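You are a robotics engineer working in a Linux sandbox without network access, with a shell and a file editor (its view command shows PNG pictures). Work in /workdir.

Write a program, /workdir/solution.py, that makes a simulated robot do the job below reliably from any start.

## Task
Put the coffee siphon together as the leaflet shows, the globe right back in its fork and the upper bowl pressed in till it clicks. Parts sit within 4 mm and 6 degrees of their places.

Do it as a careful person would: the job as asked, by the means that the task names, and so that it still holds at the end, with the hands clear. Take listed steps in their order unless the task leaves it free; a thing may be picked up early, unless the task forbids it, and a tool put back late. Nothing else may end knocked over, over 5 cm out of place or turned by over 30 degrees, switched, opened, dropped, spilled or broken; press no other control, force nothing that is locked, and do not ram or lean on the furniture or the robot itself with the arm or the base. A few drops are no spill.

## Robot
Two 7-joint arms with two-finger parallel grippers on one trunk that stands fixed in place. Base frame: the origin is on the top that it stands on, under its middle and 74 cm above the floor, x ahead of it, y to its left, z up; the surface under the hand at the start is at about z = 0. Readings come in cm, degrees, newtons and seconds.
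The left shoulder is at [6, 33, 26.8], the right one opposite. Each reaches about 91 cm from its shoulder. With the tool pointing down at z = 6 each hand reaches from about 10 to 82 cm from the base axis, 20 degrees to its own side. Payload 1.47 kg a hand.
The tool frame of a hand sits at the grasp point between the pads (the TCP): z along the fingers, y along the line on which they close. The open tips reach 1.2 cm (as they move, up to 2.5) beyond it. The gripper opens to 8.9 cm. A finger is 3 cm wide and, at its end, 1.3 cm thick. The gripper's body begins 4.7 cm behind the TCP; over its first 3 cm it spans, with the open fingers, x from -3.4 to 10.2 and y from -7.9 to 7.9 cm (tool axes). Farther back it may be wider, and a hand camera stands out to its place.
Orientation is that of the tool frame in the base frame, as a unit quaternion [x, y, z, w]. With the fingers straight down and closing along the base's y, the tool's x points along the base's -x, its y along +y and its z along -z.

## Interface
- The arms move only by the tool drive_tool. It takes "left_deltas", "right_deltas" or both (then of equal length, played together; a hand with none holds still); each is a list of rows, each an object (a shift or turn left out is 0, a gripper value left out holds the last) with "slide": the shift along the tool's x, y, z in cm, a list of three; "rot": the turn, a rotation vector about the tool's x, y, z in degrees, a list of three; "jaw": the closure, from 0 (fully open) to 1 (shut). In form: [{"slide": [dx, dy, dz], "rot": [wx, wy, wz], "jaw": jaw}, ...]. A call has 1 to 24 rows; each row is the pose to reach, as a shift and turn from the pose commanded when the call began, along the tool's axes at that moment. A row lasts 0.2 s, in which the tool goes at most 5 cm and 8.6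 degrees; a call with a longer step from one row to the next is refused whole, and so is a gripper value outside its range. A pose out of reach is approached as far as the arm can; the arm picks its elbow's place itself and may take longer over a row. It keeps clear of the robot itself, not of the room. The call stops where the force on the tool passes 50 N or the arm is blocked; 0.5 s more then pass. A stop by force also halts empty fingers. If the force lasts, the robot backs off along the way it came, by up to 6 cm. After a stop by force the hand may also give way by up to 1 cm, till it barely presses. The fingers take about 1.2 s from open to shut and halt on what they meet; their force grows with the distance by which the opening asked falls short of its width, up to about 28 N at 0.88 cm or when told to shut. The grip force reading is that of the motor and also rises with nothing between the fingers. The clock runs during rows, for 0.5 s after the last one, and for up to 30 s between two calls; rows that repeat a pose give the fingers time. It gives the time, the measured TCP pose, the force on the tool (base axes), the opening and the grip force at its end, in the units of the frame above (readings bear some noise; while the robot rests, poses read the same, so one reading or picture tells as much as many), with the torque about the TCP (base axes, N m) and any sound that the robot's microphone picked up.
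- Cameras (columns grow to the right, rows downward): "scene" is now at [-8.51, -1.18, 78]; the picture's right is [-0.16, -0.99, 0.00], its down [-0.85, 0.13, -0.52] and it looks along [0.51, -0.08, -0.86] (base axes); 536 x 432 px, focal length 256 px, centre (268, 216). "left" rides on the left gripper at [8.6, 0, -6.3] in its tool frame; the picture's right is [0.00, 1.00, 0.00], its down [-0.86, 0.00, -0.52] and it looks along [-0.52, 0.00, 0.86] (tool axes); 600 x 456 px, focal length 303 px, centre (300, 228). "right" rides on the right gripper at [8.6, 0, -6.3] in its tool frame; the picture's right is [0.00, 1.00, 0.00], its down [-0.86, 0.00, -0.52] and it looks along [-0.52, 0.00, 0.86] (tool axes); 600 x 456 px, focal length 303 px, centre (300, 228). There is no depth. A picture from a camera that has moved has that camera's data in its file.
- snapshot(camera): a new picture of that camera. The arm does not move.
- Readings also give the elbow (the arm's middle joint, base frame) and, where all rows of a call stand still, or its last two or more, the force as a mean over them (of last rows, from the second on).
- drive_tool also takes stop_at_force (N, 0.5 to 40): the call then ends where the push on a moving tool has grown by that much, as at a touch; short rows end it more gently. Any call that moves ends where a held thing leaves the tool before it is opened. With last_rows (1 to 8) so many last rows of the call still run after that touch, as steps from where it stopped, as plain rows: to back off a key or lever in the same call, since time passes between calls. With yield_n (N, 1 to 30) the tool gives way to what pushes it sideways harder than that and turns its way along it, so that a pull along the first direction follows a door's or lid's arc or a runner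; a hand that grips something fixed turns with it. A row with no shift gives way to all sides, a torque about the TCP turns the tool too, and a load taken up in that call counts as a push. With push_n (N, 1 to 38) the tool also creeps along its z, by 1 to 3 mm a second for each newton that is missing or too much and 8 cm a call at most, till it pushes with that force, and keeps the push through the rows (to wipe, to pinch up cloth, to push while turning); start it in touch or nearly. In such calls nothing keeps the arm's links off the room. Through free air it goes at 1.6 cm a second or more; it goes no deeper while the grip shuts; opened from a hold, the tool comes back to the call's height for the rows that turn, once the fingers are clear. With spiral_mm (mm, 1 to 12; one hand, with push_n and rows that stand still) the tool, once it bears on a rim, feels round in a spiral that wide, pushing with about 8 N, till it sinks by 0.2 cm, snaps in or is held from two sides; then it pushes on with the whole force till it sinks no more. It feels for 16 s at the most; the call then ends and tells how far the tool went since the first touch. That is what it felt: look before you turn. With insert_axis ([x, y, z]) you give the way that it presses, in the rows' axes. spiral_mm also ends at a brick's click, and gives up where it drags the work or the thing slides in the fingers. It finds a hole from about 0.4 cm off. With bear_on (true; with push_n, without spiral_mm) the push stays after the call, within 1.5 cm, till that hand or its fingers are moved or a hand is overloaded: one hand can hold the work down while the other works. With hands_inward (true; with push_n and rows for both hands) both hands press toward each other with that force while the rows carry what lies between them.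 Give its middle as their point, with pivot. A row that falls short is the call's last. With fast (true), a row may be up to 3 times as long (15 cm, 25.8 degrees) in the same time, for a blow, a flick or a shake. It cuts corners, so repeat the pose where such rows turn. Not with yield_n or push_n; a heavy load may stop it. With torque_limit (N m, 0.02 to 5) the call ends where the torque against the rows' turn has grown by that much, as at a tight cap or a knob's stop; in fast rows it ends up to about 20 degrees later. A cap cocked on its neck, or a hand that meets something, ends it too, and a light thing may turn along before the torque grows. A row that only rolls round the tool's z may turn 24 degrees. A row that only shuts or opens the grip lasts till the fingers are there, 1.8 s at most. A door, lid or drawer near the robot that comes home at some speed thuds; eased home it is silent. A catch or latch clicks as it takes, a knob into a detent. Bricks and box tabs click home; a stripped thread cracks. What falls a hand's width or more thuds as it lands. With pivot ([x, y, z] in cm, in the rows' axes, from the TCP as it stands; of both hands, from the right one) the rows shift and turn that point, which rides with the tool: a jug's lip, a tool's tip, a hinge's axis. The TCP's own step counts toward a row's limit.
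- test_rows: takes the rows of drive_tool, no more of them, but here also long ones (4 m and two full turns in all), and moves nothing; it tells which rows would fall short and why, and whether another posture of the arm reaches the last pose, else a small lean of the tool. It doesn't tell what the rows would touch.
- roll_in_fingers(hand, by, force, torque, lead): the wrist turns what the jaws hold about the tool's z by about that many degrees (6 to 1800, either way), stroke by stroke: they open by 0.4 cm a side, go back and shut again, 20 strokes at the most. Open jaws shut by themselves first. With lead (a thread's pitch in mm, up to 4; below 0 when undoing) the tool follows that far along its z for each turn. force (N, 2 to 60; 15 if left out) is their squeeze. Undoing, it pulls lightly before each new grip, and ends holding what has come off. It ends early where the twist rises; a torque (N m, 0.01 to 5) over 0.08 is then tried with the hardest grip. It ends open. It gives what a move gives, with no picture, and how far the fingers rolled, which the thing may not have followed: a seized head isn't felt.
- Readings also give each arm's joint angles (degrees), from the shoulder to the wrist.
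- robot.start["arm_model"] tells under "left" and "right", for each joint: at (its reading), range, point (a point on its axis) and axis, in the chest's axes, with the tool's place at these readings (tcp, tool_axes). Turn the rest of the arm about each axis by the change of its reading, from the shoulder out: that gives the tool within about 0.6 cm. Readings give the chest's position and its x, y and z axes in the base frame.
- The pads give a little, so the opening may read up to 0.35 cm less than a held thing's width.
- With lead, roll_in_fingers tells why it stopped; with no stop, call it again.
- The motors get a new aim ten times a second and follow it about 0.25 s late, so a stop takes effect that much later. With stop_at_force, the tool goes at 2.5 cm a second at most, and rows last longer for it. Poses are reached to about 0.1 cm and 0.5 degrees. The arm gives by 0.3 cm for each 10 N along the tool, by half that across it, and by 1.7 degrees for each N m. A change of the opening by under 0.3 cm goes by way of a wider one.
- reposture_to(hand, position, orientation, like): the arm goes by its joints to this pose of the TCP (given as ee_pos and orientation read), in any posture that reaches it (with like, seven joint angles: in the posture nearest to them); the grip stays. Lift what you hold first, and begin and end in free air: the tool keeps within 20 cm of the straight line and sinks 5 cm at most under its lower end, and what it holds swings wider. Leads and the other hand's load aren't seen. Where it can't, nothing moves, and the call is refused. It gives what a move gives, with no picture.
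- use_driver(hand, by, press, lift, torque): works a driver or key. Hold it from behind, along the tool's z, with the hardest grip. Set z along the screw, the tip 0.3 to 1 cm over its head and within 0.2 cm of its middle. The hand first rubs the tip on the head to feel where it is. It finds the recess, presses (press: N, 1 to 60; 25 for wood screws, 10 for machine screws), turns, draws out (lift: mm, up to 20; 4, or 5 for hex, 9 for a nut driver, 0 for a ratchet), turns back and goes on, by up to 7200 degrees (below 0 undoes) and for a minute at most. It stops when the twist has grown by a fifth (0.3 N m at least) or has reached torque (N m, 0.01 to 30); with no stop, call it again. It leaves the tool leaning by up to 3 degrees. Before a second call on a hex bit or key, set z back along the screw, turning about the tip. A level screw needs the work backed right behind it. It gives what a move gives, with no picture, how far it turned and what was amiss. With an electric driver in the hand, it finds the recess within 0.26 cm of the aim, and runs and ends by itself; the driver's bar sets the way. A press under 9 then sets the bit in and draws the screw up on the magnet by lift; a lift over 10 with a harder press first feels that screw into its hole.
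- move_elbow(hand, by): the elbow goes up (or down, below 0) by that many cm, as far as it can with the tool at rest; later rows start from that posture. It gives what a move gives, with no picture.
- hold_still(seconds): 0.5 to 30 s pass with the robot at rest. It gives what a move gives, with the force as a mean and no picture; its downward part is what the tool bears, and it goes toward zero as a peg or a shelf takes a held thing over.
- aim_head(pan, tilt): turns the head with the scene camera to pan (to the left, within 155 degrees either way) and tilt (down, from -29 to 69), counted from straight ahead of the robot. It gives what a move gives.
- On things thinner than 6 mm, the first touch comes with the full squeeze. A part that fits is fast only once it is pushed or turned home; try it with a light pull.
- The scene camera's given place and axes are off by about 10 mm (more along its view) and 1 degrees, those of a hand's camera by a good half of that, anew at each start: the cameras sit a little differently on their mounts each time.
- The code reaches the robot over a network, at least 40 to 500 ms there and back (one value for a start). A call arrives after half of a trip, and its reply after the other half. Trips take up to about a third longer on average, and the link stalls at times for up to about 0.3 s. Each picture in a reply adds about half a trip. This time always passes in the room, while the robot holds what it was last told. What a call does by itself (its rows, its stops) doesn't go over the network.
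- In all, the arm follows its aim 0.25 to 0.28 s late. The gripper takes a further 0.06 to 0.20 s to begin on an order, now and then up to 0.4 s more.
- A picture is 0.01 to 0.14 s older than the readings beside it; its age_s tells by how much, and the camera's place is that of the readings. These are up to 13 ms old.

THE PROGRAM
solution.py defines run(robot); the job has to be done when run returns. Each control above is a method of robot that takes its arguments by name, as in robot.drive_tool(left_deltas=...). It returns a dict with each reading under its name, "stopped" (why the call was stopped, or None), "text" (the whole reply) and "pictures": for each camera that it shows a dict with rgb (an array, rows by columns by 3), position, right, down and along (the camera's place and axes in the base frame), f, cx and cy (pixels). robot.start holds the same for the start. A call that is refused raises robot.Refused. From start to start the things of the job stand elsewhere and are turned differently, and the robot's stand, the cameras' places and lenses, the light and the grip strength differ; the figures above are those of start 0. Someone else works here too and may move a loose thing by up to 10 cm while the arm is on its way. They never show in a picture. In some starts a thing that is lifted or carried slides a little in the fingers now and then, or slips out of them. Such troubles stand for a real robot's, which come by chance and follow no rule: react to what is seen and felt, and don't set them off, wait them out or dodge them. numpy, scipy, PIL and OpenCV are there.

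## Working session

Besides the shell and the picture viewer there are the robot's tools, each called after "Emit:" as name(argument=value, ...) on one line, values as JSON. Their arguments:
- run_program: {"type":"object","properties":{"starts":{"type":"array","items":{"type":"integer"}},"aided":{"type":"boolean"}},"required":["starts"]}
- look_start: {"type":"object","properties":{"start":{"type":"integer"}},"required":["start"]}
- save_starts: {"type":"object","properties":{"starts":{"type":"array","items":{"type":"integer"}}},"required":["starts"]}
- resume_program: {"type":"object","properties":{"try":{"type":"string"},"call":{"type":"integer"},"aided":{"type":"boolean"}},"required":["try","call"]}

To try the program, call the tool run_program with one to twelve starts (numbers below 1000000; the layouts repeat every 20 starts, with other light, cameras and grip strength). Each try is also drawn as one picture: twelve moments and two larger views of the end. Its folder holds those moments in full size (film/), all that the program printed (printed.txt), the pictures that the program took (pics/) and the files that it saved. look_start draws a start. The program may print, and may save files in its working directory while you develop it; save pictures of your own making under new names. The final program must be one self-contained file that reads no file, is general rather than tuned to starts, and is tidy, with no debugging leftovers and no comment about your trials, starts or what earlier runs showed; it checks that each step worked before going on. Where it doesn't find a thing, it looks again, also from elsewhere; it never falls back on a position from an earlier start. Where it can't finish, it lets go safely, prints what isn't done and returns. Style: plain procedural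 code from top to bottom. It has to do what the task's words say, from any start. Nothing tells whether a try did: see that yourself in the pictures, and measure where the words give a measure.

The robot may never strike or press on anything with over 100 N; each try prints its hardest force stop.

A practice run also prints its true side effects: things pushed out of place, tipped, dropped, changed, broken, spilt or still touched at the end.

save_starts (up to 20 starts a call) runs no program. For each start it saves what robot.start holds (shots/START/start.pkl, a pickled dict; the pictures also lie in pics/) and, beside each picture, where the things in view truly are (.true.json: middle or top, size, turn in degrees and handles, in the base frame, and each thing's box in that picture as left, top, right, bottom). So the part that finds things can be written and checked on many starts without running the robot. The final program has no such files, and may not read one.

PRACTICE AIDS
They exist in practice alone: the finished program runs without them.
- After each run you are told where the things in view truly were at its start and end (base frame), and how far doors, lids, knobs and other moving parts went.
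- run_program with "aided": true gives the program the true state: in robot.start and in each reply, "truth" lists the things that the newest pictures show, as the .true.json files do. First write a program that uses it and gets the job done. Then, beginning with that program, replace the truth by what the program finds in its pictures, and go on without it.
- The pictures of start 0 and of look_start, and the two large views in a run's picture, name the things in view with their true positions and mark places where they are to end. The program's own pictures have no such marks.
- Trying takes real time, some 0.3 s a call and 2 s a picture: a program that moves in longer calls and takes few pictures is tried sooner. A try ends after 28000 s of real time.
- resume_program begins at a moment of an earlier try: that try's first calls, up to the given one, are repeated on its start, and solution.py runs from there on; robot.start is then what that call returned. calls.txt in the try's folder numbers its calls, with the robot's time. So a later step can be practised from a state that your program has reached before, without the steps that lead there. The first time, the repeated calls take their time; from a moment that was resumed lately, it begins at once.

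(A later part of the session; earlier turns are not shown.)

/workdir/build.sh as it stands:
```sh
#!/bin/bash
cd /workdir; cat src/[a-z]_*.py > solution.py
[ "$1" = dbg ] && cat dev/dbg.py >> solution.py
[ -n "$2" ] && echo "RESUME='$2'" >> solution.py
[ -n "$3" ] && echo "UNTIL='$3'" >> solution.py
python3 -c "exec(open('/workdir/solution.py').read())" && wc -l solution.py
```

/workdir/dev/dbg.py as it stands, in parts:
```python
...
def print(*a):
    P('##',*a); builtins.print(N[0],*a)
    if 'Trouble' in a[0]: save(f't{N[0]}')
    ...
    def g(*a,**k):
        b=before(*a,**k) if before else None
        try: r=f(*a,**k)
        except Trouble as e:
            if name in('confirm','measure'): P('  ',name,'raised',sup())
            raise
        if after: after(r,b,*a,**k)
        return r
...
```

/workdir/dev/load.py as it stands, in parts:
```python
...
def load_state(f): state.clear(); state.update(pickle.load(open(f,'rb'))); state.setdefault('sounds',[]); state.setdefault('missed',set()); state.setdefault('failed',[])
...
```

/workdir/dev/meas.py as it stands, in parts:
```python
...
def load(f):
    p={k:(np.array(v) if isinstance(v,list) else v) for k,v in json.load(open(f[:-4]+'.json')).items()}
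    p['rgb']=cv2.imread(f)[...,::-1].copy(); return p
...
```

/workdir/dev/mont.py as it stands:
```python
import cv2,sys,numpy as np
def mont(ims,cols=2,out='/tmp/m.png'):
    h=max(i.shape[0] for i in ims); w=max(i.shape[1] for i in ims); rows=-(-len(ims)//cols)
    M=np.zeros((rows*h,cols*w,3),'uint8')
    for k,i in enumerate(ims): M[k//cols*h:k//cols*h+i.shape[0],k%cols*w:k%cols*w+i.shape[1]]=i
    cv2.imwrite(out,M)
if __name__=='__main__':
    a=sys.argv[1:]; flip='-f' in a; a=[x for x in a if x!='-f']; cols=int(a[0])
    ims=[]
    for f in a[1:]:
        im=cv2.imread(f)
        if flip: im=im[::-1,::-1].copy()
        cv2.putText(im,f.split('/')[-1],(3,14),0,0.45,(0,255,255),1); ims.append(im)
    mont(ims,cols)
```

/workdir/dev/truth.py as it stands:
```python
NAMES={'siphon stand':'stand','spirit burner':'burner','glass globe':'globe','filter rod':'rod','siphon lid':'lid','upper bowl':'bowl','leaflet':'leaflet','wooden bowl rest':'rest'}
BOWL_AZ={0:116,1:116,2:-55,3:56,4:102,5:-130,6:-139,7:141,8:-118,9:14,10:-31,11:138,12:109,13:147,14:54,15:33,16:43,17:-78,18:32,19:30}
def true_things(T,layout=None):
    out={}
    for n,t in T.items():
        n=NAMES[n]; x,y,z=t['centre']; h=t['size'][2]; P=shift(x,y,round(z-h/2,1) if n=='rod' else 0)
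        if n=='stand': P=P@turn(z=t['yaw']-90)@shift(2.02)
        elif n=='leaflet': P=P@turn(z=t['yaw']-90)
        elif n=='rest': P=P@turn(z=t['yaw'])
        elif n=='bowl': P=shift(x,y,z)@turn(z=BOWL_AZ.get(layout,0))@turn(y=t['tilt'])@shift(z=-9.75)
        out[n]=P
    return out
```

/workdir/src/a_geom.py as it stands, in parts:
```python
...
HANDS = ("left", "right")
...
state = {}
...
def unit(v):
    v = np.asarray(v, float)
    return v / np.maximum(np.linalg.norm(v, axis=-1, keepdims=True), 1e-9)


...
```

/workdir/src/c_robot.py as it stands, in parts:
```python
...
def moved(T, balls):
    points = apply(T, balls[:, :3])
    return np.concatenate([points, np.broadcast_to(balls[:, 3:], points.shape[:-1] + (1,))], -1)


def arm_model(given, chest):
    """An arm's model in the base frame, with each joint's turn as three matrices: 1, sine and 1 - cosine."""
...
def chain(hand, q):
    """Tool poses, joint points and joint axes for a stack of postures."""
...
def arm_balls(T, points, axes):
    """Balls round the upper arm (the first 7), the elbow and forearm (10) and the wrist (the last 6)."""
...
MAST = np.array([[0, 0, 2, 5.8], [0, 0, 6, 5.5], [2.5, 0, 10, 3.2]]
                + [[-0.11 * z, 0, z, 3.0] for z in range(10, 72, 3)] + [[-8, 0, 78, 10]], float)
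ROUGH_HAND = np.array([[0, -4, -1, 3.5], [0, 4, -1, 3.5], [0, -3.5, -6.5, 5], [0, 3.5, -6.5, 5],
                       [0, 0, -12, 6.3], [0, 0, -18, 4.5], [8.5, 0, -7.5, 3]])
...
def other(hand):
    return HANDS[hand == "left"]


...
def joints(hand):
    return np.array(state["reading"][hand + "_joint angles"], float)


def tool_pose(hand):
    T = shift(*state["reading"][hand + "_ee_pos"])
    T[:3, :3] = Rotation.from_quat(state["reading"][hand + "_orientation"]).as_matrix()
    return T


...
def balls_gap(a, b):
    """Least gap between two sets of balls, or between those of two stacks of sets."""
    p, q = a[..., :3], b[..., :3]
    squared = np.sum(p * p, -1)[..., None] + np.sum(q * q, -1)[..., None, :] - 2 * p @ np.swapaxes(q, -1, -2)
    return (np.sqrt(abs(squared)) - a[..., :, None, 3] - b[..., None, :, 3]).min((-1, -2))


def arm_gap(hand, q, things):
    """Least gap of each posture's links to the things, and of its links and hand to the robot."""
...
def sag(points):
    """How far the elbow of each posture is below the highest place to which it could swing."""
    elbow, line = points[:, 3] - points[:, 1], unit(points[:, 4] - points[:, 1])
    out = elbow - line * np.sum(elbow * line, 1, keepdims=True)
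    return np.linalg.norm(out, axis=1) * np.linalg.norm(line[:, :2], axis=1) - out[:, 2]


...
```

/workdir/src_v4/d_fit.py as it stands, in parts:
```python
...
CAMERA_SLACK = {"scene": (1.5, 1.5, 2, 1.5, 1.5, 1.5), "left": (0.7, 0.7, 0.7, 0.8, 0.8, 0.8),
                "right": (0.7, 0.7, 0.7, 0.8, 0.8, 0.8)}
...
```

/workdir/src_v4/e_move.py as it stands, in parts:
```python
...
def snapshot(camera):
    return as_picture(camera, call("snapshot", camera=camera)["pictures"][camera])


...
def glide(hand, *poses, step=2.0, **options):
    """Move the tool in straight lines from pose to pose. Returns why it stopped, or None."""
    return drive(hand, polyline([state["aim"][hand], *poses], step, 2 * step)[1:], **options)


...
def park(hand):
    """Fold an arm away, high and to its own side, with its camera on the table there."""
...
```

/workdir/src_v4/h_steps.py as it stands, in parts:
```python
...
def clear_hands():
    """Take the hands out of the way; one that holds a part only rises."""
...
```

View /tmp/a.png

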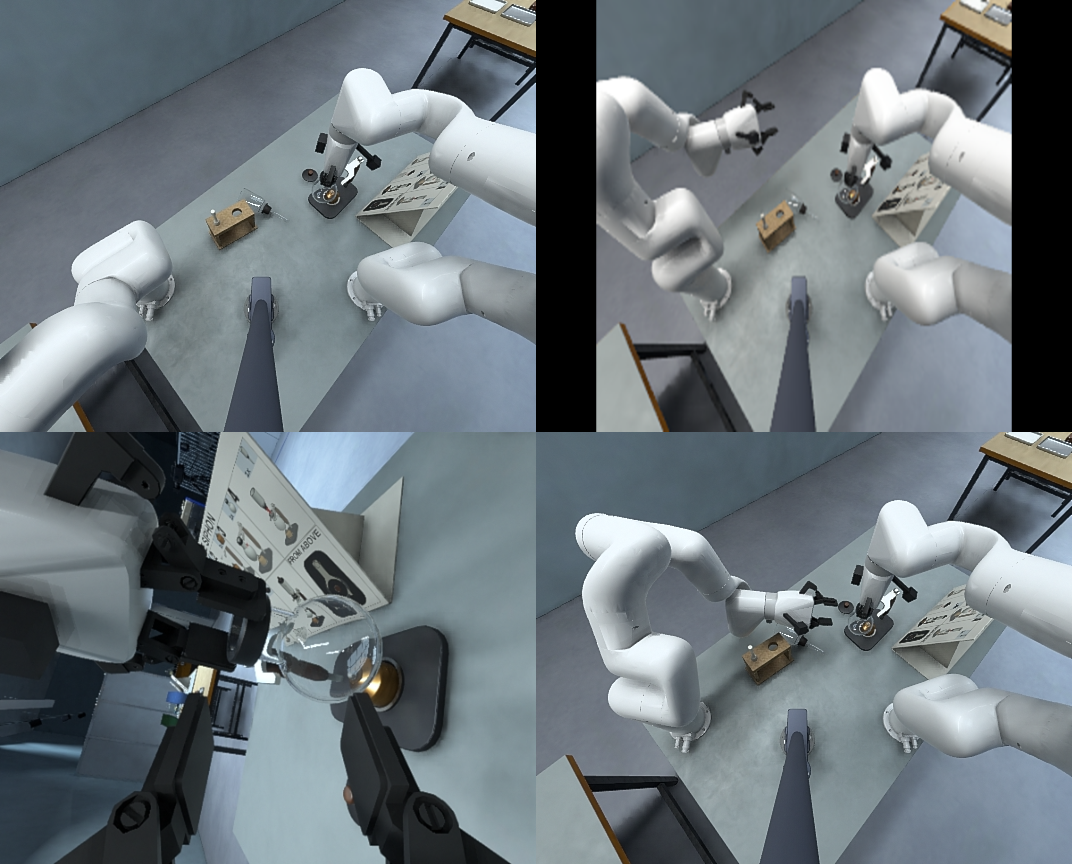

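```bash
cd /workdir; cat > solution.py <<'E'
def run(robot):
    s=robot.start
    print(s['time_s'],s['left_joint angles'],s['left_ee_pos'],s.get('stopped'))
    print([l for l in s['text'].split('\n') if not l.startswith(('left_','right_','chest','head','time'))])
    r=robot.snapshot(camera='scene')
    print([(t['name'],t['centre']) for t in r.get('truth',[]) if 'rest' in t['name'] or 'rod' in t['name']])
E
```

```text
(no output)
```

Emit:
resume_program(try="026_start123", call=177, aided=true)

```text
start 123: the program ran to its end; ended at 289 s after 1 calls; force stops 0; side effects: sy globe is still touched; picture: runs/028_start123/film.png
truly, at the start (base frame, cm): siphon stand middle [35.9, -24.0, 8.9], turned -144.0 degrees; spirit burner middle [37.9, -3.2, 2.3], turned -56.0 degrees; glass globe middle [53.1, -31.2, 5.6], turned -174.0 degrees; filter rod middle [23.8, 13.8, 12.1], turned 123.0 degrees; siphon lid middle [49.6, -18.5, 1.6], turned 59.0 degrees; upper bowl middle [33.6, -0.8, 2.5], turned -34.0 degrees; leaflet middle [39.1, -55.4, 13.3], turned 133.0 degrees; wooden bowl rest middle [26.2, 10.1, 5.2], turned 123.0 degrees
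truly, at the end (base frame, cm): siphon stand middle [40.1, -26.8, 8.9], turned -140.0 degrees; spirit burner middle [38.7, -25.3, 3.7], turned 102.0 degrees; glass globe middle [33.6, -19.3, 16.2], turned -143.0 degrees; filter rod middle [23.8, 13.8, 12.1], turned 123.0 degrees; siphon lid middle [49.6, -18.5, 1.6], turned 59.0 degrees; upper bowl middle [33.6, -0.8, 2.5], turned -34.0 degrees; wooden bowl rest middle [26.2, 10.1, 5.2], turned 123.0 degrees; leaflet middle [39.1, -55.4, 13.3], turned 133.0 degrees
288.4 [-22.9, -25.4, -2.8, 133.5, -20.3, 26.9, -12.0] [50.45, 56.11, 40.29] None
[]
[('filter rod', [23.8, 13.8, 12.1]), ('wooden bowl rest', [26.2, 10.1, 5.2])]
```

Emit:
resume_program(try="026_start123", call=178, aided=true)

```text
start 123: the program ran to its end; ended at 291 s after 1 calls; force stops 0; side effects: sy globe is still touched; picture: runs/029_start123/film.png
truly, at the start (base frame, cm): siphon stand middle [35.9, -24.0, 8.9], turned -144.0 degrees; spirit burner middle [37.9, -3.2, 2.3], turned -56.0 degrees; glass globe middle [53.1, -31.2, 5.6], turned -174.0 degrees; filter rod middle [23.8, 13.8, 12.1], turned 123.0 degrees; siphon lid middle [49.6, -18.5, 1.6], turned 59.0 degrees; upper bowl middle [33.6, -0.8, 2.5], turned -34.0 degrees; leaflet middle [39.1, -55.4, 13.3], turned 133.0 degrees; wooden bowl rest middle [26.2, 10.1, 5.2], turned 123.0 degrees
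truly, at the end (base frame, cm): siphon stand middle [40.1, -26.8, 8.9], turned -140.0 degrees; spirit burner middle [38.7, -25.3, 3.7], turned 102.0 degrees; glass globe middle [33.6, -19.3, 16.2], turned -143.0 degrees; filter rod middle [23.8, 13.8, 12.1], turned 123.0 degrees; siphon lid middle [49.6, -18.5, 1.6], turned 59.0 degrees; upper bowl middle [33.6, -0.8, 2.5], turned -34.0 degrees; wooden bowl rest middle [26.2, 10.1, 5.2], turned 123.0 degrees; leaflet middle [39.1, -55.4, 13.3], turned 133.0 degrees
291.0 [-7.1, 2.9, 9.4, 138.1, -41.1, -21.9, -39.6] [61.98, 20.1, 26.3] None
[]
[('filter rod', [23.8, 13.8, 12.1]), ('wooden bowl rest', [26.2, 10.1, 5.2])]
```

Emit:
resume_program(try="026_start123", call=179, aided=true)

```text
start 123: the program ran to its end; ended at 295 s after 1 calls; force stops 0; side effects: sy globe is still touched; sy filter is still touched; picture: runs/030_start123/film.png
truly, at the start (base frame, cm): siphon stand middle [35.9, -24.0, 8.9], turned -144.0 degrees; spirit burner middle [37.9, -3.2, 2.3], turned -56.0 degrees; glass globe middle [53.1, -31.2, 5.6], turned -174.0 degrees; filter rod middle [23.8, 13.8, 12.1], turned 123.0 degrees; siphon lid middle [49.6, -18.5, 1.6], turned 59.0 degrees; upper bowl middle [33.6, -0.8, 2.5], turned -34.0 degrees; leaflet middle [39.1, -55.4, 13.3], turned 133.0 degrees; wooden bowl rest middle [26.2, 10.1, 5.2], turned 123.0 degrees
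truly, at the end (base frame, cm): siphon stand middle [40.1, -26.8, 8.9], turned -140.0 degrees; spirit burner middle [38.7, -25.3, 3.7], turned 102.0 degrees; glass globe middle [33.6, -19.3, 16.2], turned -143.0 degrees; filter rod middle [22.9, 13.5, 12.2], turned 125.0 degrees; siphon lid middle [49.6, -18.5, 1.6], turned 59.0 degrees; upper bowl middle [33.6, -0.8, 2.5], turned -34.0 degrees; wooden bowl rest middle [25.8, 9.9, 5.3], turned 124.0 degrees; leaflet middle [39.1, -55.4, 13.3], turned 133.0 degrees
294.2 [-40.7, 70.1, 69.1, 151.3, -52.9, -26.5, -107.8] [32.88, -8.34, 20.68] None
['the left wrist leant on something, up to 28 N']
[('filter rod', [22.9, 13.5, 12.2]), ('wooden bowl rest', [25.8, 9.9, 5.3])]
```

Emit:
resume_program(try="026_start123", call=180, aided=true)

```text
start 123: the program ran to its end; ended at 299 s after 1 calls; force stops 0; side effects: sy globe is still touched; sy filter is still touched; picture: runs/031_start123/film.png
truly, at the start (base frame, cm): siphon stand middle [35.9, -24.0, 8.9], turned -144.0 degrees; spirit burner middle [37.9, -3.2, 2.3], turned -56.0 degrees; glass globe middle [53.1, -31.2, 5.6], turned -174.0 degrees; filter rod middle [23.8, 13.8, 12.1], turned 123.0 degrees; siphon lid middle [49.6, -18.5, 1.6], turned 59.0 degrees; upper bowl middle [33.6, -0.8, 2.5], turned -34.0 degrees; leaflet middle [39.1, -55.4, 13.3], turned 133.0 degrees; wooden bowl rest middle [26.2, 10.1, 5.2], turned 123.0 degrees
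truly, at the end (base frame, cm): siphon stand middle [40.1, -26.8, 8.9], turned -140.0 degrees; spirit burner middle [38.7, -25.3, 3.7], turned 102.0 degrees; glass globe middle [33.6, -19.3, 16.2], turned -143.0 degrees; filter rod middle [22.9, 13.5, 12.1], turned 127.0 degrees; siphon lid middle [49.6, -18.5, 1.6], turned 59.0 degrees; upper bowl middle [33.6, -0.8, 2.5], turned -34.0 degrees; wooden bowl rest middle [25.7, 9.9, 5.2], turned 125.0 degrees; leaflet middle [39.1, -55.4, 13.3], turned 133.0 degrees
298.6 [-32.9, 59.2, 60.7, 148.6, -53.3, -32.5, -96.9] [34.48, -8.11, 16.15] None
['the left wrist leant on something, up to 11 N']
[('filter rod', [22.9, 13.5, 12.1]), ('wooden bowl rest', [25.7, 9.9, 5.2])]
```

```bash
cd /workdir; ./build.sh >/dev/null; cat dev/x_post.py | head -40; cat dev/t_post3.py; cat > /tmp/x.py <<'E'
exec(open('/workdir/dev/load.py').read())
import re
for d in sorted(glob.glob('runs/02[3457]_*')):
    if not glob.glob(d+'/state_*.pkl'): continue
    load_state(glob.glob(d+'/state_*.pkl')[0])
    for l in open(d+'/log.txt'):
        if 'POSTURE' in l:
            h='left' if 'left' in l else 'right'; g,a=[np.array(x.split(),float) for x in re.findall(r'\[([-\d\. ]+)\]',l.split('off')[1])]
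            fr=chain(h,[a,g]); arm=arm_balls(*fr); rough=moved(fr[0],ROUGH_HAND); end=np.concatenate([arm[:,-6:],rough],1)
            print(d[-8:],h[0],a.astype(int),'->',g.astype(int),'sag',sag(fr[1]).round(1),'tcp',fr[0][0,:3,3].round(0),'elb',fr[1][0,3].round(0),fr[1][1,3].round(0),'mast',balls_gap(arm,MAST).round(0),'self',balls_gap(end,arm[:,:7]).round(0))
E
OMP_NUM_THREADS=1 python3 /tmp/x.py
```

```text
import pickle
def run(robot):
    start = robot.start
    state.update(robot=robot, reading=start,
                 arms={hand: arm_model(start["arm_model"][hand], np.array(start["chest position"])) for hand in HANDS},
                 errors={camera: np.zeros(6) for camera in CAMERA_SLACK}, things={}, table=[], done=[], held=None,
                 booked={}, sounds=[], plans=0, troubles=0)
    state["aim"] = {hand: tool_pose(hand) for hand in HANDS}
    clear_hands()
    rng=np.random.default_rng(int(abs(start['left_ee_pos'][0])*100)); D=[]
    def ok(h,q,z):
        T,p,a=chain(h,q); b=np.concatenate([arm_balls(T,p,a)[:,7:],moved(T,ROUGH_HAND)],1)
        low=(b[...,2]-b[...,3]); 
        return (arm_gap(h,q,{})>2)&(low[:,4:].min(1)>z)&(low[:,:4].min(1)>29)
    for h in HANDS:
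        for k in range(220):
            q0=joints(h); low,high=state['arms'][h]['limits']
            for t in range(400):
                g=np.clip(q0+rng.uniform(-1,1,7)*rng.choice([25,55]),low,high)
                T=chain(h,g)[0][0]
                if T[2,2]>0.2 or T[0,3]<-10 or T[2,3]>62: continue
                if ok(h,g[None],35).all() and ok(h,np.linspace(q0,g,12),30)[3:].all(): break
            else:
                try: park(h)
                except Trouble: pass
                continue
            try:
                r=call("reposture_to", hand=h, position=T[:3, 3].tolist(), like=g.tolist(),orientation=Rotation.from_matrix(T[:3, :3]).as_quat().tolist()); res=r['stopped']
            except Trouble as e: res=str(e)
            D.append((h,q0,g,joints(h),res,joints(other(h))))
            state['aim'][h]=tool_pose(h)
        try: park(h)
        except Trouble: pass
    pickle.dump((state['arms'],D),open('post.pkl','wb')); print(len(D))
exec(open('/workdir/dev/load.py').read())
R=[]
for d in sorted(glob.glob('runs/021_*')):
    arms,D=pickle.load(open(d+'/post.pkl','rb')); state.update(arms=arms,booked={})
    for h,q0,g,q,res,qo in D:
        s=1 if h=='left' else -1
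        Tg,pg,ag=chain(h,g); Tq,pq,aq=chain(h,q)
        dev=np.linalg.norm(arm_balls(Tg,pg,ag)[0,:,:3]-arm_balls(Tq,pq,aq)[0,:,:3],axis=1).max()
        R.append((h,q0,g,q,res,dev,pg[0,3]*[1,s,1],pg[0,4]*[1,s,1],Tg[0,:3,3]*[1,s,1],pq[0,3]*[1,s,1]))
print(len(R),'refused',sum(bool(r[4]) for r in R),'off',sum(not r[4] and r[5]>3 for r in R))
G=np.array([r[2] for r in R]); ref=np.array([bool(r[4]) for r in R]); off=np.array([not r[4] and r[5]>3 for r in R])
def hist(name,v,edges):
    print(name,' '.join(f"{a}:{((v>=a)&(v<b)).sum()}/{(ref&(v>=a)&(v<b)).sum()}/{(off&(v>=a)&(v<b)).sum()}" for a,b in zip(edges,edges[1:])))
for j in range(7): hist(f'J{j+1}',G[:,j],list(range(-180,181,20)))
E_=np.array([r[6] for r in R]); W=np.array([r[7] for r in R])
hist('elbz',E_[:,2],list(range(30,60,3))); hist('elbx',E_[:,0],list(range(-25,40,5)));hist('wz',W[:,2],list(range(30,95,5)));hist('wx',W[:,0],list(range(-30,70,10)))
hist('wr-sh',np.linalg.norm(W-[6,33,26.8],axis=1),list(range(15,75,5)))
hist('wr-sh xy',np.linalg.norm((W-[6,33,26.8])[:,:2],axis=1),list(range(0,75,5)))
if len(sys.argv)>1:
  for r in R:
    if r[4] or r[5]>3: print('REF' if r[4] else 'off',r[0][0],r[1].round().astype(int),r[2].round().astype(int),'' if r[4] else r[3].round().astype(int),r[6].round().astype(int),r[7].round().astype(int),r[8].round().astype(int))
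S=np.array([6,33,26.8]); u=unit(W-S); e=E_-S; e=e-u*(e*u).sum(1)[:,None]; up=UP-u*u[:,2:]; sw=angle_between(e,up)
hist('swivel',sw,list(range(0,181,10)))
top=S[2]+(u*((E_-S)*u).sum(1)[:,None])[:,2]+np.linalg.norm(e,axis=1)*unit(up)[:,2]
hist('below top',top-E_[:,2],list(range(0,22,1)))
m=G[:,3]>25
hist('below top J4>25',np.where(m,top-E_[:,2],-1),list(range(0,22,1)))
for r,a,b in zip(R,sw,top-E_[:,2]):
    if (r[4] or r[5]>3) and b<3 and r[2][3]>25: print('REF' if r[4] else 'off',r[0][0],r[1].round().astype(int),r[2].round().astype(int),'' if r[4] else r[3].round().astype(int),r[6].round().astype(int),r[7].round().astype(int),r[8].round().astype(int),int(a),round(b,1))
_start59 r [  -4   61  -15   77   49  144 -153] -> [ -27   48   -9   73   48  142 -144] sag [0.4 0.1] tcp [ 44. -27.  16.] elb [ 34. -36.  37.] [ 28. -45.  43.] mast [21. 23.] self [18. 18.]
_start59 l [ -8 -67   6 147 -30  51  -6] -> [ -84  -60   21  121 -134  -63  106] sag [0.5 5.4] tcp [36. 41. 49.] elb [-19.  29.  43.] [ 5. 10. 46.] mast [17.  4.] self [18. 19.]
_start61 l [ 11  49  12 106 -79 -66  92] -> [ -28   82   72   99 -149  -24  128] sag [ 0.3 13.7] tcp [ 47. -10.  18.] elb [31. 27. 42.] [34. 42. 29.] mast [20. 24.] self [22. 24.]
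_start61 l [ 11  49  12 106 -79 -66  92] -> [ -28   82   71   98 -148  -24  126] sag [ 0.3 13.3] tcp [ 47. -10.  18.] elb [31. 27. 42.] [34. 42. 29.] mast [20. 24.] self [22. 24.]
_start61 l [ 87  13  -5 147  41 -75 -16] -> [-26 -84  80 156  -8 -45  83] sag [ 0.  25.8] tcp [ 29. -13.  33.] elb [ 7. 21. 54.] [-18.  16.  31.] mast [3. 0.] self [16.  9.]
_start61 r [ -13  -80   -1  141   25  102 -148] -> [ -12  -50    0  127 -155  -86   27] sag [2.9 0. ] tcp [ 20. -25.  41.] elb [-21. -27.  37.] [-13. -29.  50.] mast [16. 17.] self [9. 8.]
_start68 r [ 41 -81 -10 148  82  -6  95] -> [   3  -54  -31  143  -82  -48 -105] sag [4.5 4.6] tcp [ 34. -32.  65.] elb [-15. -52.  36.] [-15. -37.  48.] mast [22. 19.] self [14. 16.]
_start71 l [   1  -56  -13  142  102   55 -118] -> [ -4 -25 -23 130 -74 -77  49] sag [1.2 0.5] tcp [40. 28. 64.] elb [-15.  35.  47.] [-2. 34. 55.] mast [18. 19.] self [17. 20.]
_start73 l [ 66 -76 -15 152 -70  47  50] -> [  -7  -56    6  130 -136  -37  136] sag [4.1 0.4] tcp [35. 18. 52.] elb [-4. 58. 39.] [-15.  30.  48.] mast [24. 17.] self [14. 19.]
_start73 l [ -33   12   20  159 -109  -82    3] -> [  90  -62  -98  151 -148  -40   48] sag [ 0.1 14.8] tcp [27. 13. 26.] elb [16. 37. 54.] [11. 59. 40.] mast [22. 27.] self [6. 6.]
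_start76 l [ 96 -92  -7 161 -77  86  -3] -> [  -5  -70    9  141 -148  -38   88] sag [3.9 1.9] tcp [31. 20. 46.] elb [10. 62. 31.] [-20.  30.  42.] mast [22. 17.] self [11. 15.]
_start79 r [-58 -38  18 127 -52  35  27] -> [-25 -34  -1 124 -71  52  37] sag [0.9 0. ] tcp [ 39. -65.  57.] elb [ -0. -20.  53.] [ -5. -28.  54.] mast [10. 15.] self [23. 25.]
start107 l [  83  -74  -17  149 -106    1   30] -> [ 29 -64  -3 150 -78 -46  23] sag [4.8 0.1] tcp [15.  5. 61.] elb [ 4. 60. 40.] [-15.  45.  44.] mast [22. 20.] self [15. 16.]
_start81 l [-21   9   9 157 -78 -91 -75] -> [ 30 -42 -36 167  94  60 134] sag [0.  2.7] tcp [39. 16. 33.] elb [15. 36. 55.] [-7. 44. 51.] mast [21. 20.] self [12.  4.]
_start81 l [ 21  19   5 134 -62 -76  14] -> [-47  84 101 150  12 -19 -98] sag [ 0.  25.6] tcp [39. -8. 33.] elb [19. 27. 53.] [30. 51. 31.] mast [19. 26.] self [19. 11.]
_start82 l [-12 -71 -20 153  66  84 -48] -> [  -2  -37  -31  139 -110  -84  110] sag [4.6 1.9] tcp [28. 25. 51.] elb [-20.  29.  41.] [-8. 35. 53.] mast [17. 18.] self [11. 16.]
_start82 l [ 27 -65   2 146 -86 -46  -3] -> [-17  60 169 144  74 -81 167] sag [0.1 1.1] tcp [12.  3. 60.] elb [-16.  44.  44.] [28. 39. 46.] mast [19. 15.] self [17. 16.]
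_start83 l [ 76 -28 -74 127 -17 -22 -11] -> [ 49   2 -71 116 -60 -42  54] sag [3.1 0. ] tcp [66. 35. 51.] elb [ 8. 46. 53.] [12. 34. 56.] mast [24. 21.] self [21. 23.]
_start83 l [ 109  -33 -108   92 -105  -56   48] -> [  47  -21  -49  117   90   58 -132] sag [3.  1.2] tcp [58. 25. 56.] elb [16. 48. 50.] [ 4. 41. 55.] mast [27. 21.] self [23. 23.]
_start83 l [ 132  -42 -103  101  -65  -38  -15] -> [ 50  37 -68  90 -34 -82  36] sag [5.3 3.3] tcp [63.  8. 58.] elb [24. 45. 48.] [22. 21. 49.] mast [25. 18.] self [25. 23.]
_start84 l [ 28 -70  -3 156 -16  10 -82] -> [ -21  -56    3  135 -106  -46   17] sag [0.1 0.1] tcp [36. 18. 57.] elb [-17.  45.  42.] [-14.  25.  48.] mast [20. 13.] self [15. 19.]
_start85 r [-30 -34 -10 117 -49  44  23] -> [-147  -36   47   78 -132  -61  139] sag [0.2 3.9] tcp [ 34. -70.  60.] elb [ -5. -28.  54.] [ 20. -28.  53.] mast [16. 19.] self [27. 23.]
_start86 l [  69  -67    8  129  -20   83 -129] -> [  20  -46   18  102 -170  -78   20] sag [2.3 2.4] tcp [17. 14. 52.] elb [-4. 56. 43.] [-11.  38.  51.] mast [13.  5.] self [20. 15.]
_start86 l [  -2  -82   12  151 -135  -38   56] -> [ 100  -50    6  157  103  -76 -167] sag [5.  0.2] tcp [26. 14. 43.] elb [-22.  31.  36.] [ 9. 52. 50.] mast [16. 10.] self [11. 11.]
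_start87 l [ 97 -77   1 156   0  52 -97] -> [  34  -54   13  133 -129  -70   26] sag [0.  1.3] tcp [ 2.  5. 42.] elb [ 9. 60. 39.] [-12.  44.  48.] mast [16. 12.] self [15. 13.]
_start87 l [ 94 -69  -2 142 -54  19 -46] -> [  22  -62    5  123 -101  -54   27] sag [0.1 0.9] tcp [ 6.  3. 67.] elb [ 8. 58. 42.] [-16.  41.  45.] mast [15. 15.] self [20. 21.]
_start95 r [ 58 -35 -33 124  72  20  72] -> [ 29 -28 -15 122  86  35  68] sag [2.  0.3] tcp [ 54. -15.  57.] elb [  1. -46.  53.] [ -1. -39.  55.] mast [23. 20.] self [22. 24.]
_start99 r [-48 -37  13 126 -58  36  59] -> [-21 -35  -3 125 -72  50  66] sag [0.4 0. ] tcp [ 40. -63.  58.] elb [ -2. -22.  53.] [ -6. -29.  54.] mast [11. 16.] self [24. 24.]
_start99 l [ 37  13   6 160 -20 -86 -46] -> [ 93  21 -52 159 -19 -91 -29] sag [0.  1.2] tcp [34. -5. 30.] elb [15. 26. 54.] [ 9. 19. 53.] mast [18. 11.] self [11.  6.]
start123 r [ 67 -54   2 127 -91  45 -21] -> [ 50 -34  27 110  96 -52 167] sag [0.  1.5] tcp [28. -8. 73.] elb [ -2. -52.  48.] [ -4. -41.  54.] mast [10.  0.] self [24. 23.]
start123 l [ 56 -87  -7 157 -50  65 -33] -> [ -17  -61    7  134 -150  -50   75] sag [3.  0.7] tcp [32. 25. 45.] elb [-10.  57.  34.] [-16.  26.  46.] mast [23. 14.] self [13. 15.]
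start135 l [ 89 -71  -1 149 -46  33 -51] -> [106 -46   9 126 119 -53 153] sag [0.  0.4] tcp [12.  2. 56.] elb [ 6. 59. 41.] [10. 50. 51.] mast [15.  9.] self [17. 20.]
start135 l [ 85 -43   7 140  73 -29 119] -> [ 55 -46  12 124 175  -8  19] sag [0.2 0.7] tcp [21. -4. 60.] elb [ 4. 49. 52.] [-5. 47. 51.] mast [8. 8.] self [19. 21.]
start135 l [ 14  10  34 145 -17 -60  32] -> [115  48 -88 140 -25 -78  88] sag [0.1 9.1] tcp [ 39. -13.  34.] elb [14. 28. 55.] [ 2. 11. 46.] mast [19.  1.] self [16. 12.]
start136 l [ 63 -60 -19 134 -93   4  18] -> [ 45 -56 -14 138 -68 -10   1] sag [3.5 1.5] tcp [31. 10. 69.] elb [-3. 54. 46.] [-8. 49. 47.] mast [23. 22.] self [21. 20.]
start137 l [ 36 -73 -22 160 -55  31   3] -> [ 10 -69  -1 164   0  18 -36] sag [4.9 0. ] tcp [41. 27. 44.] elb [-14.  50.  40.] [-19.  38.  42.] mast [21. 19.] self [10. 11.]
start143 l [ 81 -91  -8 165 -62  48 -24] -> [ 109  -57    1  150  105  -69 -169] sag [2.7 0. ] tcp [24. 11. 47.] elb [ 2. 62. 31.] [13. 54. 47.] mast [21. 14.] self [ 9. 14.]
start147 l [ 81 -38 -39 112 104 -20  93] -> [ -4 -14  -6 113 -85 -38 -60] sag [3.3 0. ] tcp [57. 21. 58.] elb [ 7. 48. 52.] [ 4. 33. 56.] mast [25. 19.] self [25. 24.]
start147 l [135 -43  48 145 -96 135  53] -> [ -30   34 -142  146 -103  146   51] sag [4.9 2.1] tcp [-7. 26. 63.] elb [16. 48. 51.] [16. 42. 53.] mast [25. 23.] self [14. 14.]
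start147 l [ 32 -29 -27 118 -65  11  96] -> [ -62  -23   36   95 -116  -33  175] sag [1. 1.] tcp [58. 31. 62.] elb [-1. 40. 55.] [ 5. 25. 55.] mast [20. 15.] self [26. 24.]
start147 l [  93  -77    3  156    4   52 -101] -> [  34  -54   14  133 -130  -70   26] sag [0.2 1.5] tcp [ 2.  5. 42.] elb [ 7. 60. 38.] [-12.  44.  48.] mast [16. 12.] self [15. 12.]
```

```bash
cd /workdir; cat > /tmp/x.py <<'E'
exec(open('/workdir/dev/load.py').read())
R=[]
for d in sorted(glob.glob('runs/021_*')):
    arms,D=pickle.load(open(d+'/post.pkl','rb')); state.update(arms=arms,booked={})
    for h,q0,g,q,res,qo in D:
        state['reading']={other(h)+'_joint angles':qo}
        qs=np.linspace(q0,g,15); T,p,a=chain(h,qs); P_=T[:,:3,3]; u=unit(P_[-1]-P_[0])
        Tq,pq,aq=chain(h,q); dev=np.linalg.norm(arm_balls(T,p,a)[-1,:,:3]-arm_balls(Tq,pq,aq)[0,:,:3],axis=1).max()
        sg=sag(p)
        if sg[-1]<6 and 20<g[3]<165: R.append(dict(h=h,q0=q0,g=g,q=q,bad=bool(res) or dev>3,ref=bool(res),sag=sg[-1],sink=min(P_[0,2],P_[-1,2])-P_[:,2].min(),dev=np.linalg.norm(np.cross(P_-P_[0],u),axis=1).max(),gap=arm_gap(h,qs,{}).min(),tcp=P_[-1],step=abs(g-q0).max(),elb=p[-1,3],wr=p[-1,4],got=np.abs(q-g).max()))
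print(len(R),sum(r['bad'] for r in R))
print('got diff of good',np.percentile([r['got'] for r in R if not r['bad']],[50,90,99]))
for r in R:
    if r['bad']: print('REF' if r['ref'] else 'off',r['h'][0],r['q0'].round().astype(int),r['g'].round().astype(int),'' if r['ref'] else r['q'].round().astype(int),*[f"{k}{r[k]:.1f}" for k in('sag','sink','dev','gap')],r['tcp'].round(),r['elb'].round(),r['wr'].round())
E
OMP_NUM_THREADS=1 python3 /tmp/x.py | cut -c1-220 | head -70; python3 -c "
import pickle;s=pickle.load(open('/workdir/shots/0/start.pkl','rb'));print(s['arm_model']['left'])"
```

```text
1532 53
got diff of good [ 2.33  6.96 14.58]
off l [-73  -7  -3 100 -98 -79  -4] [ -77  -55    2  109 -133  -74  -34] [ 36 -46   5 110 124 -81  62] sag0.3 sink0.0 dev1.9 gap3.7 [28. 40. 59.] [ 1. 12. 48.] [ 8. 35. 74.]
off l [-90 -11  80  83  13 104  58] [-109   42   89   81   34   95   61] [-100   25   62   78   53  107   51] sag5.2 sink0.0 dev2.2 gap18.0 [49. 53. 52.] [ 5. 53. 48.] [32. 73. 58.]
REF l [-80  -4 111  66 -34  88  83] [-107  -52  106   45  -26  105   76]  sag2.7 sink0.0 dev1.5 gap11.5 [57. 12. 53.] [18. 11. 44.] [43. -9. 58.]
REF l [ -4  38 -70  44  19  73 -52] [-17  60 -92  48  -3  78 -46]  sag5.1 sink1.1 dev3.1 gap20.6 [31. 93. 54.] [29. 45. 42.] [46. 72. 56.]
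off l [ 32 -12 -81  84  92 -90  35] [ 64 -25 -68 105  92 -91  46] [ 52 -15 -65 104 100 -82  45] sag2.3 sink0.0 dev3.5 gap5.6 [31. 70. 49.] [ 6. 45. 54.] [40. 48. 59.]
off l [ 14  30  42  18 128 -89  96] [-37  50  53  28 108 -36 127] [-33  27  -3  78 -52  -7 -30] sag0.4 sink0.0 dev7.2 gap5.9 [74. 71. 49.] [28. 44. 43.] [56. 56. 60.]
REF r [ -20   23  -41   50  -22  120 -102] [  -3   54  -52   45  -74  145 -114]  sag1.5 sink0.1 dev1.7 gap7.4 [ 37. -60.  57.] [ 31. -39.  42.] [ 61. -55.  50.]
REF r [-44   9 -23  68   3 127 -97] [ -82   35   -6   20   12  110 -145]  sag1.0 sink0.0 dev3.2 gap12.4 [ 17. -90.  52.] [  9. -54.  48.] [ 11. -77.  74.]
REF r [-88 -47 -30 125  46 116 -71] [-102  -48  -39  135   61  133  -74]  sag5.1 sink0.0 dev0.2 gap5.0 [  8. -44.  55.] [  7. -14.  49.] [-18. -38.  54.]
REF r [ 44  33 -69  67 110 125   9] [ 35  40 -48  68 128 124  21]  sag1.7 sink0.0 dev0.5 gap13.9 [58. -1. 55.] [ 26. -24.  47.] [ 61. -26.  50.]
REF r [ 40   3 -72  76  74 154  52] [ 63 -16 -82  93  66 159  65]  sag1.0 sink0.0 dev1.1 gap2.6 [ 25. -34.  60.] [  7. -42.  55.] [ 39. -55.  62.]
REF r [-65  18 -40  32 -14 143  86] [-50  34 -57  31 -38 150  88]  sag0.4 sink0.4 dev0.5 gap5.7 [  4. -66.  59.] [ 15. -50.  50.] [ 23. -74.  74.]
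REF l [ -10   38  -45   37   -5  104 -160] [   6   54  -58   24  -17   99 -159]  sag0.1 sink0.0 dev1.0 gap16.5 [63. 61. 50.] [32. 35. 42.] [62. 37. 59.]
REF l [  22   22  -64   49  -18  153 -154] [  22   52  -64   24  -46  143 -171]  sag0.2 sink0.0 dev1.4 gap3.9 [44. 43. 58.] [30. 28. 43.] [60. 23. 62.]
REF l [  5  42 -41  25 -50 147 -91] [ 16  54 -63  47 -71 139 -83]  sag2.3 sink0.0 dev0.7 gap6.6 [42. 51. 61.] [31. 31. 42.] [64. 40. 53.]
REF l [ 48 -46 -70  27  -5 146 -94] [ 44 -64 -90  21  12 127 -81]  sag0.6 sink0.0 dev1.0 gap7.0 [-3. 82. 52.] [-9. 55. 40.] [-29.  80.  55.]
REF l [ 80 -20 -90  52  16 148 -78] [ 126  -54 -105   49   39  138  -70]  sag3.3 sink0.0 dev1.6 gap6.5 [45. 36. 53.] [25. 50. 43.] [56. 59. 55.]
REF l [ -1  46  -9  26 -28  91  38] [ 16  48 -20  36 -51  89  54]  sag0.1 sink0.4 dev0.7 gap19.5 [74. 46. 46.] [31. 28. 43.] [63. 24. 55.]
off l [-44 -28 -49  89  38 122 124] [-19 -41 -70  91  20 104 135] [-25 -28 -76  89  30 110 126] sag5.9 sink0.0 dev1.1 gap14.6 [ 3. 69. 51.] [-12.  32.  50.] [-19.  64.  63.]
REF r [-68  24  70  57  26 160 -60] [-58  48  82  55  41 153 -40]  sag3.9 sink0.2 dev0.4 gap2.8 [ 35. -37.  56.] [ 22. -49.  46.] [ 53. -55.  61.]
REF r [-106  -22   48   86   73  131  -94] [-130  -22   39  105   96  151  -79]  sag1.0 sink0.0 dev1.2 gap5.6 [ 33. -46.  61.] [ 13. -29.  55.] [ 14. -63.  65.]
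off r [ 121  -20 -105   42  112  -94   90] [ 117  -39 -102   55   94  -40  132] [-64  15  30  89 -47  -2 -52] sag2.7 sink0.0 dev2.3 gap5.1 [ 66. -72.  56.] [ 19. -48.  49.] [ 49. -55.  66.]
off r [-35  -2  -8 108  58 -20  -4] [ 17  37 -54  63  90  21 -40] [-12  27  -2  68  47   4 -25] sag1.6 sink3.4 dev9.0 gap17.0 [ 81. -55.  57.] [ 26. -31.  49.] [ 58. -44.  57.]
REF r [-32 -35  48 116 124 -92  25] [-14 -58  29 135 103 -91  10]  sag5.6 sink0.0 dev1.2 gap5.4 [ 11. -43.  62.] [-15. -25.  46.] [ 17. -19.  59.]
off r [-50 -21  91  96 137 -91  61] [-40 -16  96 120 116 -91  46] [-40 -23  91 119 121 -85  41] sag1.0 sink0.0 dev0.6 gap5.6 [ 36. -21.  45.] [  3. -23.  55.] [24.  2. 44.]
REF r [  14  -35  -38   69  -33  136 -132] [  32  -38  -14  100  -75  153 -162]  sag0.8 sink1.0 dev1.7 gap3.0 [ 13. -54.  60.] [ -5. -41.  53.] [ 21. -35.  75.]
off r [  95  -20 -111   50   -6  106 -170] [  68  -14 -104   71   -9   61 -171] [ 14  17 -81  70  38  68 166] sag0.6 sink0.0 dev1.4 gap15.2 [ 49. -77.  59.] [  8. -43.  55.] [ 31. -64.  71.]
off l [ -71   45  142  113  -69  154 -115] [ -37   68  171  122  -35  113 -132] [  99  -64   -3  125  -15   96 -161] sag4.6 sink2.9 dev8.3 gap5.0 [11. 14. 48.] [26. 48. 43.] [11. 29. 69.]
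off l [ -43  -63  -25   98   46  141 -109] [ -36  -43  -47  104   37  148 -115] [ -44  -37  -45  102   36  152 -124] sag5.5 sink0.0 dev1.0 gap6.8 [ 6. 41. 55.] [-10.  26.  51.] [-11.  57.  67.]
REF l [-108  -34  131   57    0  148 -106] [-102  -43  127   59  -46  154  -73]  sag1.8 sink0.0 dev2.1 gap4.8 [35. 14. 50.] [15. 12. 46.] [ 40. -11.  54.]
off r [-60 -29   2 118 -48 125  70] [-74 -53  23 126 -67 113  71] [-32 -43   7 124 -81 142  79] sag3.4 sink0.0 dev1.4 gap4.3 [  0. -50.  61.] [  2. -13.  48.] [ 22. -38.  64.]
REF r [  1  -3  20  84 -69 114  18] [ -3  -5  44  98 -87  90  19]  sag0.1 sink0.0 dev2.1 gap16.1 [ 55. -20.  61.] [  7. -29.  56.] [33. -6. 61.]
REF r [-17  23   4  33 -52 128  51] [  5  45  -6  25 -76 150  37]  sag0.0 sink0.0 dev1.2 gap7.1 [ 45. -49.  54.] [ 30. -32.  44.] [ 60. -30.  63.]
off r [  8 -29  12  96 -39  97 108] [ 11 -38  29 117 -43  73  98] [ 38 -32  15 116 -56  84 107] sag2.1 sink0.0 dev1.2 gap13.7 [ 40. -17.  56.] [ -9. -33.  53.] [ 16. -12.  64.]
off r [ 76 -43  -5 148 -34   2  11] [ 98 -68 -19 155 -37  -3  11] [ 37 -50   0 140 -86 -54  78] sag3.2 sink0.0 dev0.9 gap7.0 [10.  1. 59.] [ 11. -58.  43.] [ 13. -24.  51.]
REF r [ -6  19  29  58  54 117 -37] [ 26  46  27  26  56 100   3]  sag0.1 sink0.0 dev1.7 gap15.5 [41. 19. 58.] [ 27. -20.  44.] [52. -4. 62.]
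REF r [-25  -6  27 102 -81  20  61] [ 10  40  59  48 -52  43 101]  sag1.5 sink0.0 dev4.4 gap19.8 [67. 15. 59.] [ 26. -25.  48.] [49. -3. 63.]
REF r [-33  24  59  62  16  72 170] [ -3  59  62  45  23  22 171]  sag2.3 sink0.0 dev4.6 gap20.9 [83.  2. 49.] [ 33. -30.  40.] [ 64. -15.  47.]
REF r [ 58 -40 -18  87  33 153   5] [ 78   0 -40  93  78 159   1]  sag0.0 sink0.0 dev1.5 gap5.9 [11. -9. 60.] [ 10. -29.  56.] [37. -8. 62.]
off r [ -75  -56    1  132 -131  -76  -53] [-30 -60  17 148 -83 -65 -43] [  27  -55   -6  145 -112  -22  -32] sag2.3 sink0.0 dev5.1 gap3.3 [32. -8. 51.] [-13. -20.  46.] [ 19. -30.  54.]
off l [  39   32 -150  115   46  127  -76] [  84   64 -171  151  100   85  -56] [-39 -39 -32 138 -99 -55 104] sag0.8 sink0.0 dev5.5 gap4.6 [33. 53. 55.] [ 9.  9. 44.] [ 9. 43. 54.]
REF l [ -20  -39  -62  113  -44   18 -148] [  29  -48  -11  150  -55   30 -171]  sag0.5 sink0.0 dev20.2 gap15.6 [46. 24. 41.] [-10.  43.  50.] [23. 30. 50.]
REF l [ 14  24  -4  60 138 -26 -54] [ 18  45 -26  46 119  -5 -43]  sag0.4 sink0.0 dev1.9 gap16.3 [87. 36. 52.] [29. 28. 44.] [63. 26. 53.]
off l [  16    4   31   82  126  -21 -136] [   3   25   -8   65   99  -24 -135] [ -8  14 -15  79 -97   6  61] sag0.0 sink0.9 dev7.0 gap16.6 [75. 54. 58.] [23. 33. 51.] [57. 35. 59.]
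off l [-66 -12 -12 102  45  36  19] [-57 -45  26 147  16  -7 -11] [-57 -44  17 146 -28  -7  26] sag2.1 sink0.0 dev3.3 gap6.7 [45. 56. 54.] [-1. 17. 51.] [26. 39. 50.]
off l [   1  -51    7  116 -127  -66   85] [ -23  -72    8  131 -132  -88  103] [ -14  -71   10  129 -137  -82  110] sag4.4 sink0.0 dev0.7 gap6.1 [15. 14. 45.] [-18.  22.  41.] [ 7. 28. 65.]
off l [   3  -29  -58  109 -166  -92  152] [  28  -28  -83   61 -171  -91  171] [  28  -21  -97   62 -158  -93  162] sag2.3 sink0.0 dev1.3 gap5.4 [17. 67. 55.] [-3. 44. 53.] [ 2. 71. 75.]
off l [  40  -18 -125   64 -139  -62  119] [  73    9  -97   80 -171  -91  167] [  63   24 -108   82 -154  -95  150] sag0.3 sink0.0 dev7.8 gap5.6 [39. 41. 44.] [12. 31. 56.] [42. 42. 70.]
off l [  28   26  -41   58 -106  -75  151] [ 55  40 -88  95 -57 -91 167] [ 47  22 -64  97 -73 -76 158] sag5.3 sink2.9 dev4.1 gap5.6 [60. 12. 50.] [21. 20. 49.] [52. 37. 52.]
REF r [-123  -50   58   79   -8  140  137] [-141  -49  110   69  -58  131  124]  sag4.2 sink0.0 dev1.6 gap8.6 [ 43. -47.  56.] [ 27. -22.  45.] [ 61. -30.  50.]
REF r [ 15  13  -7  68 -67 133   4] [  6   7 -25  93 -90 137  -8]  sag0.0 sink0.0 dev1.3 gap11.4 [ 28. -63.  61.] [ 14. -34.  55.] [ 47. -46.  58.]
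REF r [-11   9 -44  69 -60 135  12] [ 13  23 -38  73 -68 150  37]  sag0.5 sink0.0 dev1.8 gap7.3 [ 31. -55.  57.] [ 22. -33.  52.] [ 54. -44.  59.]
REF r [ 17 -50  15  91  27 153   9] [-19 -55 -16 146  72 135  13]  sag1.6 sink1.4 dev3.7 gap7.5 [ 15. -20.  53.] [-14. -27.  48.] [ 15. -45.  54.]
{'at': [17.57, 14.87, 21.54, 85.18, -5.48, 80.97, -140.69], 'range': [[-175.0, 175.0], [-116.0, 118.0], [-175.0, 175.0], [-3.0, 181.0], [-175.0, 175.0], [-95.0, 178.0], [-175.0, 175.0]], 'point': [[6.0, 33.0, 0.0], [6.0, 33.0, 0.0], [13.17, 30.73, 28.32], [17.09, 27.47, 27.07], [44.67, 5.84, 29.32], [44.67, 5.84, 29.32], [50.55, 1.03, 19.62]], 'axis': [[0.0, 0.0, -1.0], [0.3018, 0.9534, 0.0], [-0.2447, 0.0775, -0.9665], [0.619, 0.7797, -0.0942], [-0.7642, 0.6257, 0.1568], [0.6335, 0.7737, 0.0], [-0.0001, 0.0001, 1.0]], 'slides': [False, False, False, False, False, False, False], 'tcp': [50.55, 1.03, 4.64], 'tool_axes': [[-1.0, 0.0, -0.0001], [0.0, 1.0, -0.0001], [0.0001, -0.0001, -1.0]]}
```

```bash
cd /workdir; cat > dev/x_drive.py <<'E'

import pickle
def run(robot):
    start = robot.start
    state.update(robot=robot, reading=start,
                 arms={hand: arm_model(start["arm_model"][hand], np.array(start["chest position"])) for hand in HANDS},
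                 errors={camera: np.zeros(6) for camera in CAMERA_SLACK}, things={}, table=[], done=[], held=None,
                 booked={}, sounds=[], plans=0, troubles=0)
    state["aim"] = {hand: tool_pose(hand) for hand in HANDS}
    clear_hands()
    rng=np.random.default_rng(int(abs(start['left_ee_pos'][0])*100)); D=[]
    def ok(h,q,z):
        T,p,a=chain(h,q); b=np.concatenate([arm_balls(T,p,a)[:,7:],moved(T,ROUGH_HAND)],1)
        low=(b[...,2]-b[...,3]); 
        return (arm_gap(h,q,{})>2)&(low[:,4:].min(1)>z)&(low[:,:4].min(1)>29)&(sag(p)<6)
    for h in HANDS:
        for k in range(100):
            q0=joints(h); low,high=state['arms'][h]['limits']
            for t in range(600):
                g=np.clip(q0+rng.uniform(-1,1,7)*rng.choice([25,55]),low,high)
                T=chain(h,g)[0][0]
                if T[2,2]>0.0 or T[0,3]<15 or T[2,3]>50: continue
                if ok(h,g[None],31).all() and ok(h,np.linspace(q0,g,12),29)[3:].all(): break
            else:
                try: park(h)
                except Trouble: pass
                continue
            poses=chain(h,np.linspace(q0,g,9)[1:])[0]; t0=state['reading']['time_s']
            res=glide(h,*poses,step=4)
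            D.append((h,q0,g,joints(h),res,state['reading']['time_s']-t0,state['reading']['text']))
        try: park(h)
        except Trouble: pass
    pickle.dump((state['arms'],D),open('post.pkl','wb')); print(len(D))
E
./build.sh; cat dev/x_drive.py >> solution.py
```

```text
1937 solution.py
```

Emit:
run_program(starts=[2,17], aided=true)

```text
start 2: the program ran to its end; ended at 670 s after 213 calls; force stops 0; side effects: none; picture: runs/032_start2/film.png
truly, at the start (base frame, cm): siphon stand middle [33.3, -14.4, 8.9], turned 122.0 degrees; spirit burner middle [62.9, -15.2, 2.3], turned -23.0 degrees; glass globe middle [58.3, -31.6, 5.6], turned -59.0 degrees; filter rod middle [32.7, 17.6, 12.1], turned 100.0 degrees; siphon lid middle [16.7, 10.0, 1.6], turned 85.0 degrees; upper bowl middle [56.8, -2.8, 2.5], turned 35.0 degrees; leaflet middle [44.4, -52.3, 13.3], turned 137.0 degrees; wooden bowl rest middle [33.5, 13.2, 5.2], turned 100.0 degrees
truly, at the end (base frame, cm): siphon stand middle [33.3, -14.4, 8.9], turned 122.0 degrees; spirit burner middle [62.9, -15.2, 2.3], turned -23.0 degrees; glass globe middle [58.3, -31.6, 5.6], turned -59.0 degrees; filter rod middle [32.7, 17.6, 12.1], turned 100.0 degrees; siphon lid middle [16.7, 10.0, 1.6], turned 85.0 degrees; upper bowl middle [56.8, -2.8, 2.5], turned 35.0 degrees; leaflet middle [44.4, -52.3, 13.3], turned 137.0 degrees
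200

start 17: the program ran to its end; ended at 645 s after 211 calls; force stops 0; side effects: none; picture: runs/032_start17/film.png
truly, at the start (base frame, cm): siphon stand middle [33.0, -18.0, 8.9], turned 169.0 degrees; spirit burner middle [60.4, -25.8, 2.3], turned -74.0 degrees; glass globe middle [47.7, -30.3, 5.6], turned -61.0 degrees; filter rod middle [16.1, 4.3, 12.1], turned 149.0 degrees; siphon lid middle [43.4, 5.0, 1.6], turned -141.0 degrees; upper bowl middle [52.3, 0.5, 2.5], turned 12.0 degrees; leaflet middle [38.4, -56.5, 13.3], turned 134.0 degrees; wooden bowl rest middle [19.9, 2.0, 5.2], turned 149.0 degrees
truly, at the end (base frame, cm): siphon stand middle [33.0, -18.0, 8.9], turned 169.0 degrees; spirit burner middle [60.4, -25.8, 2.3], turned -74.0 degrees; glass globe middle [47.7, -30.3, 5.6], turned -61.0 degrees; filter rod middle [16.1, 4.3, 12.1], turned 149.0 degrees; siphon lid middle [43.4, 5.0, 1.6], turned -141.0 degrees; upper bowl middle [52.3, 0.5, 2.5], turned 12.0 degrees; leaflet middle [38.4, -56.5, 13.3], turned 134.0 degrees
200
```

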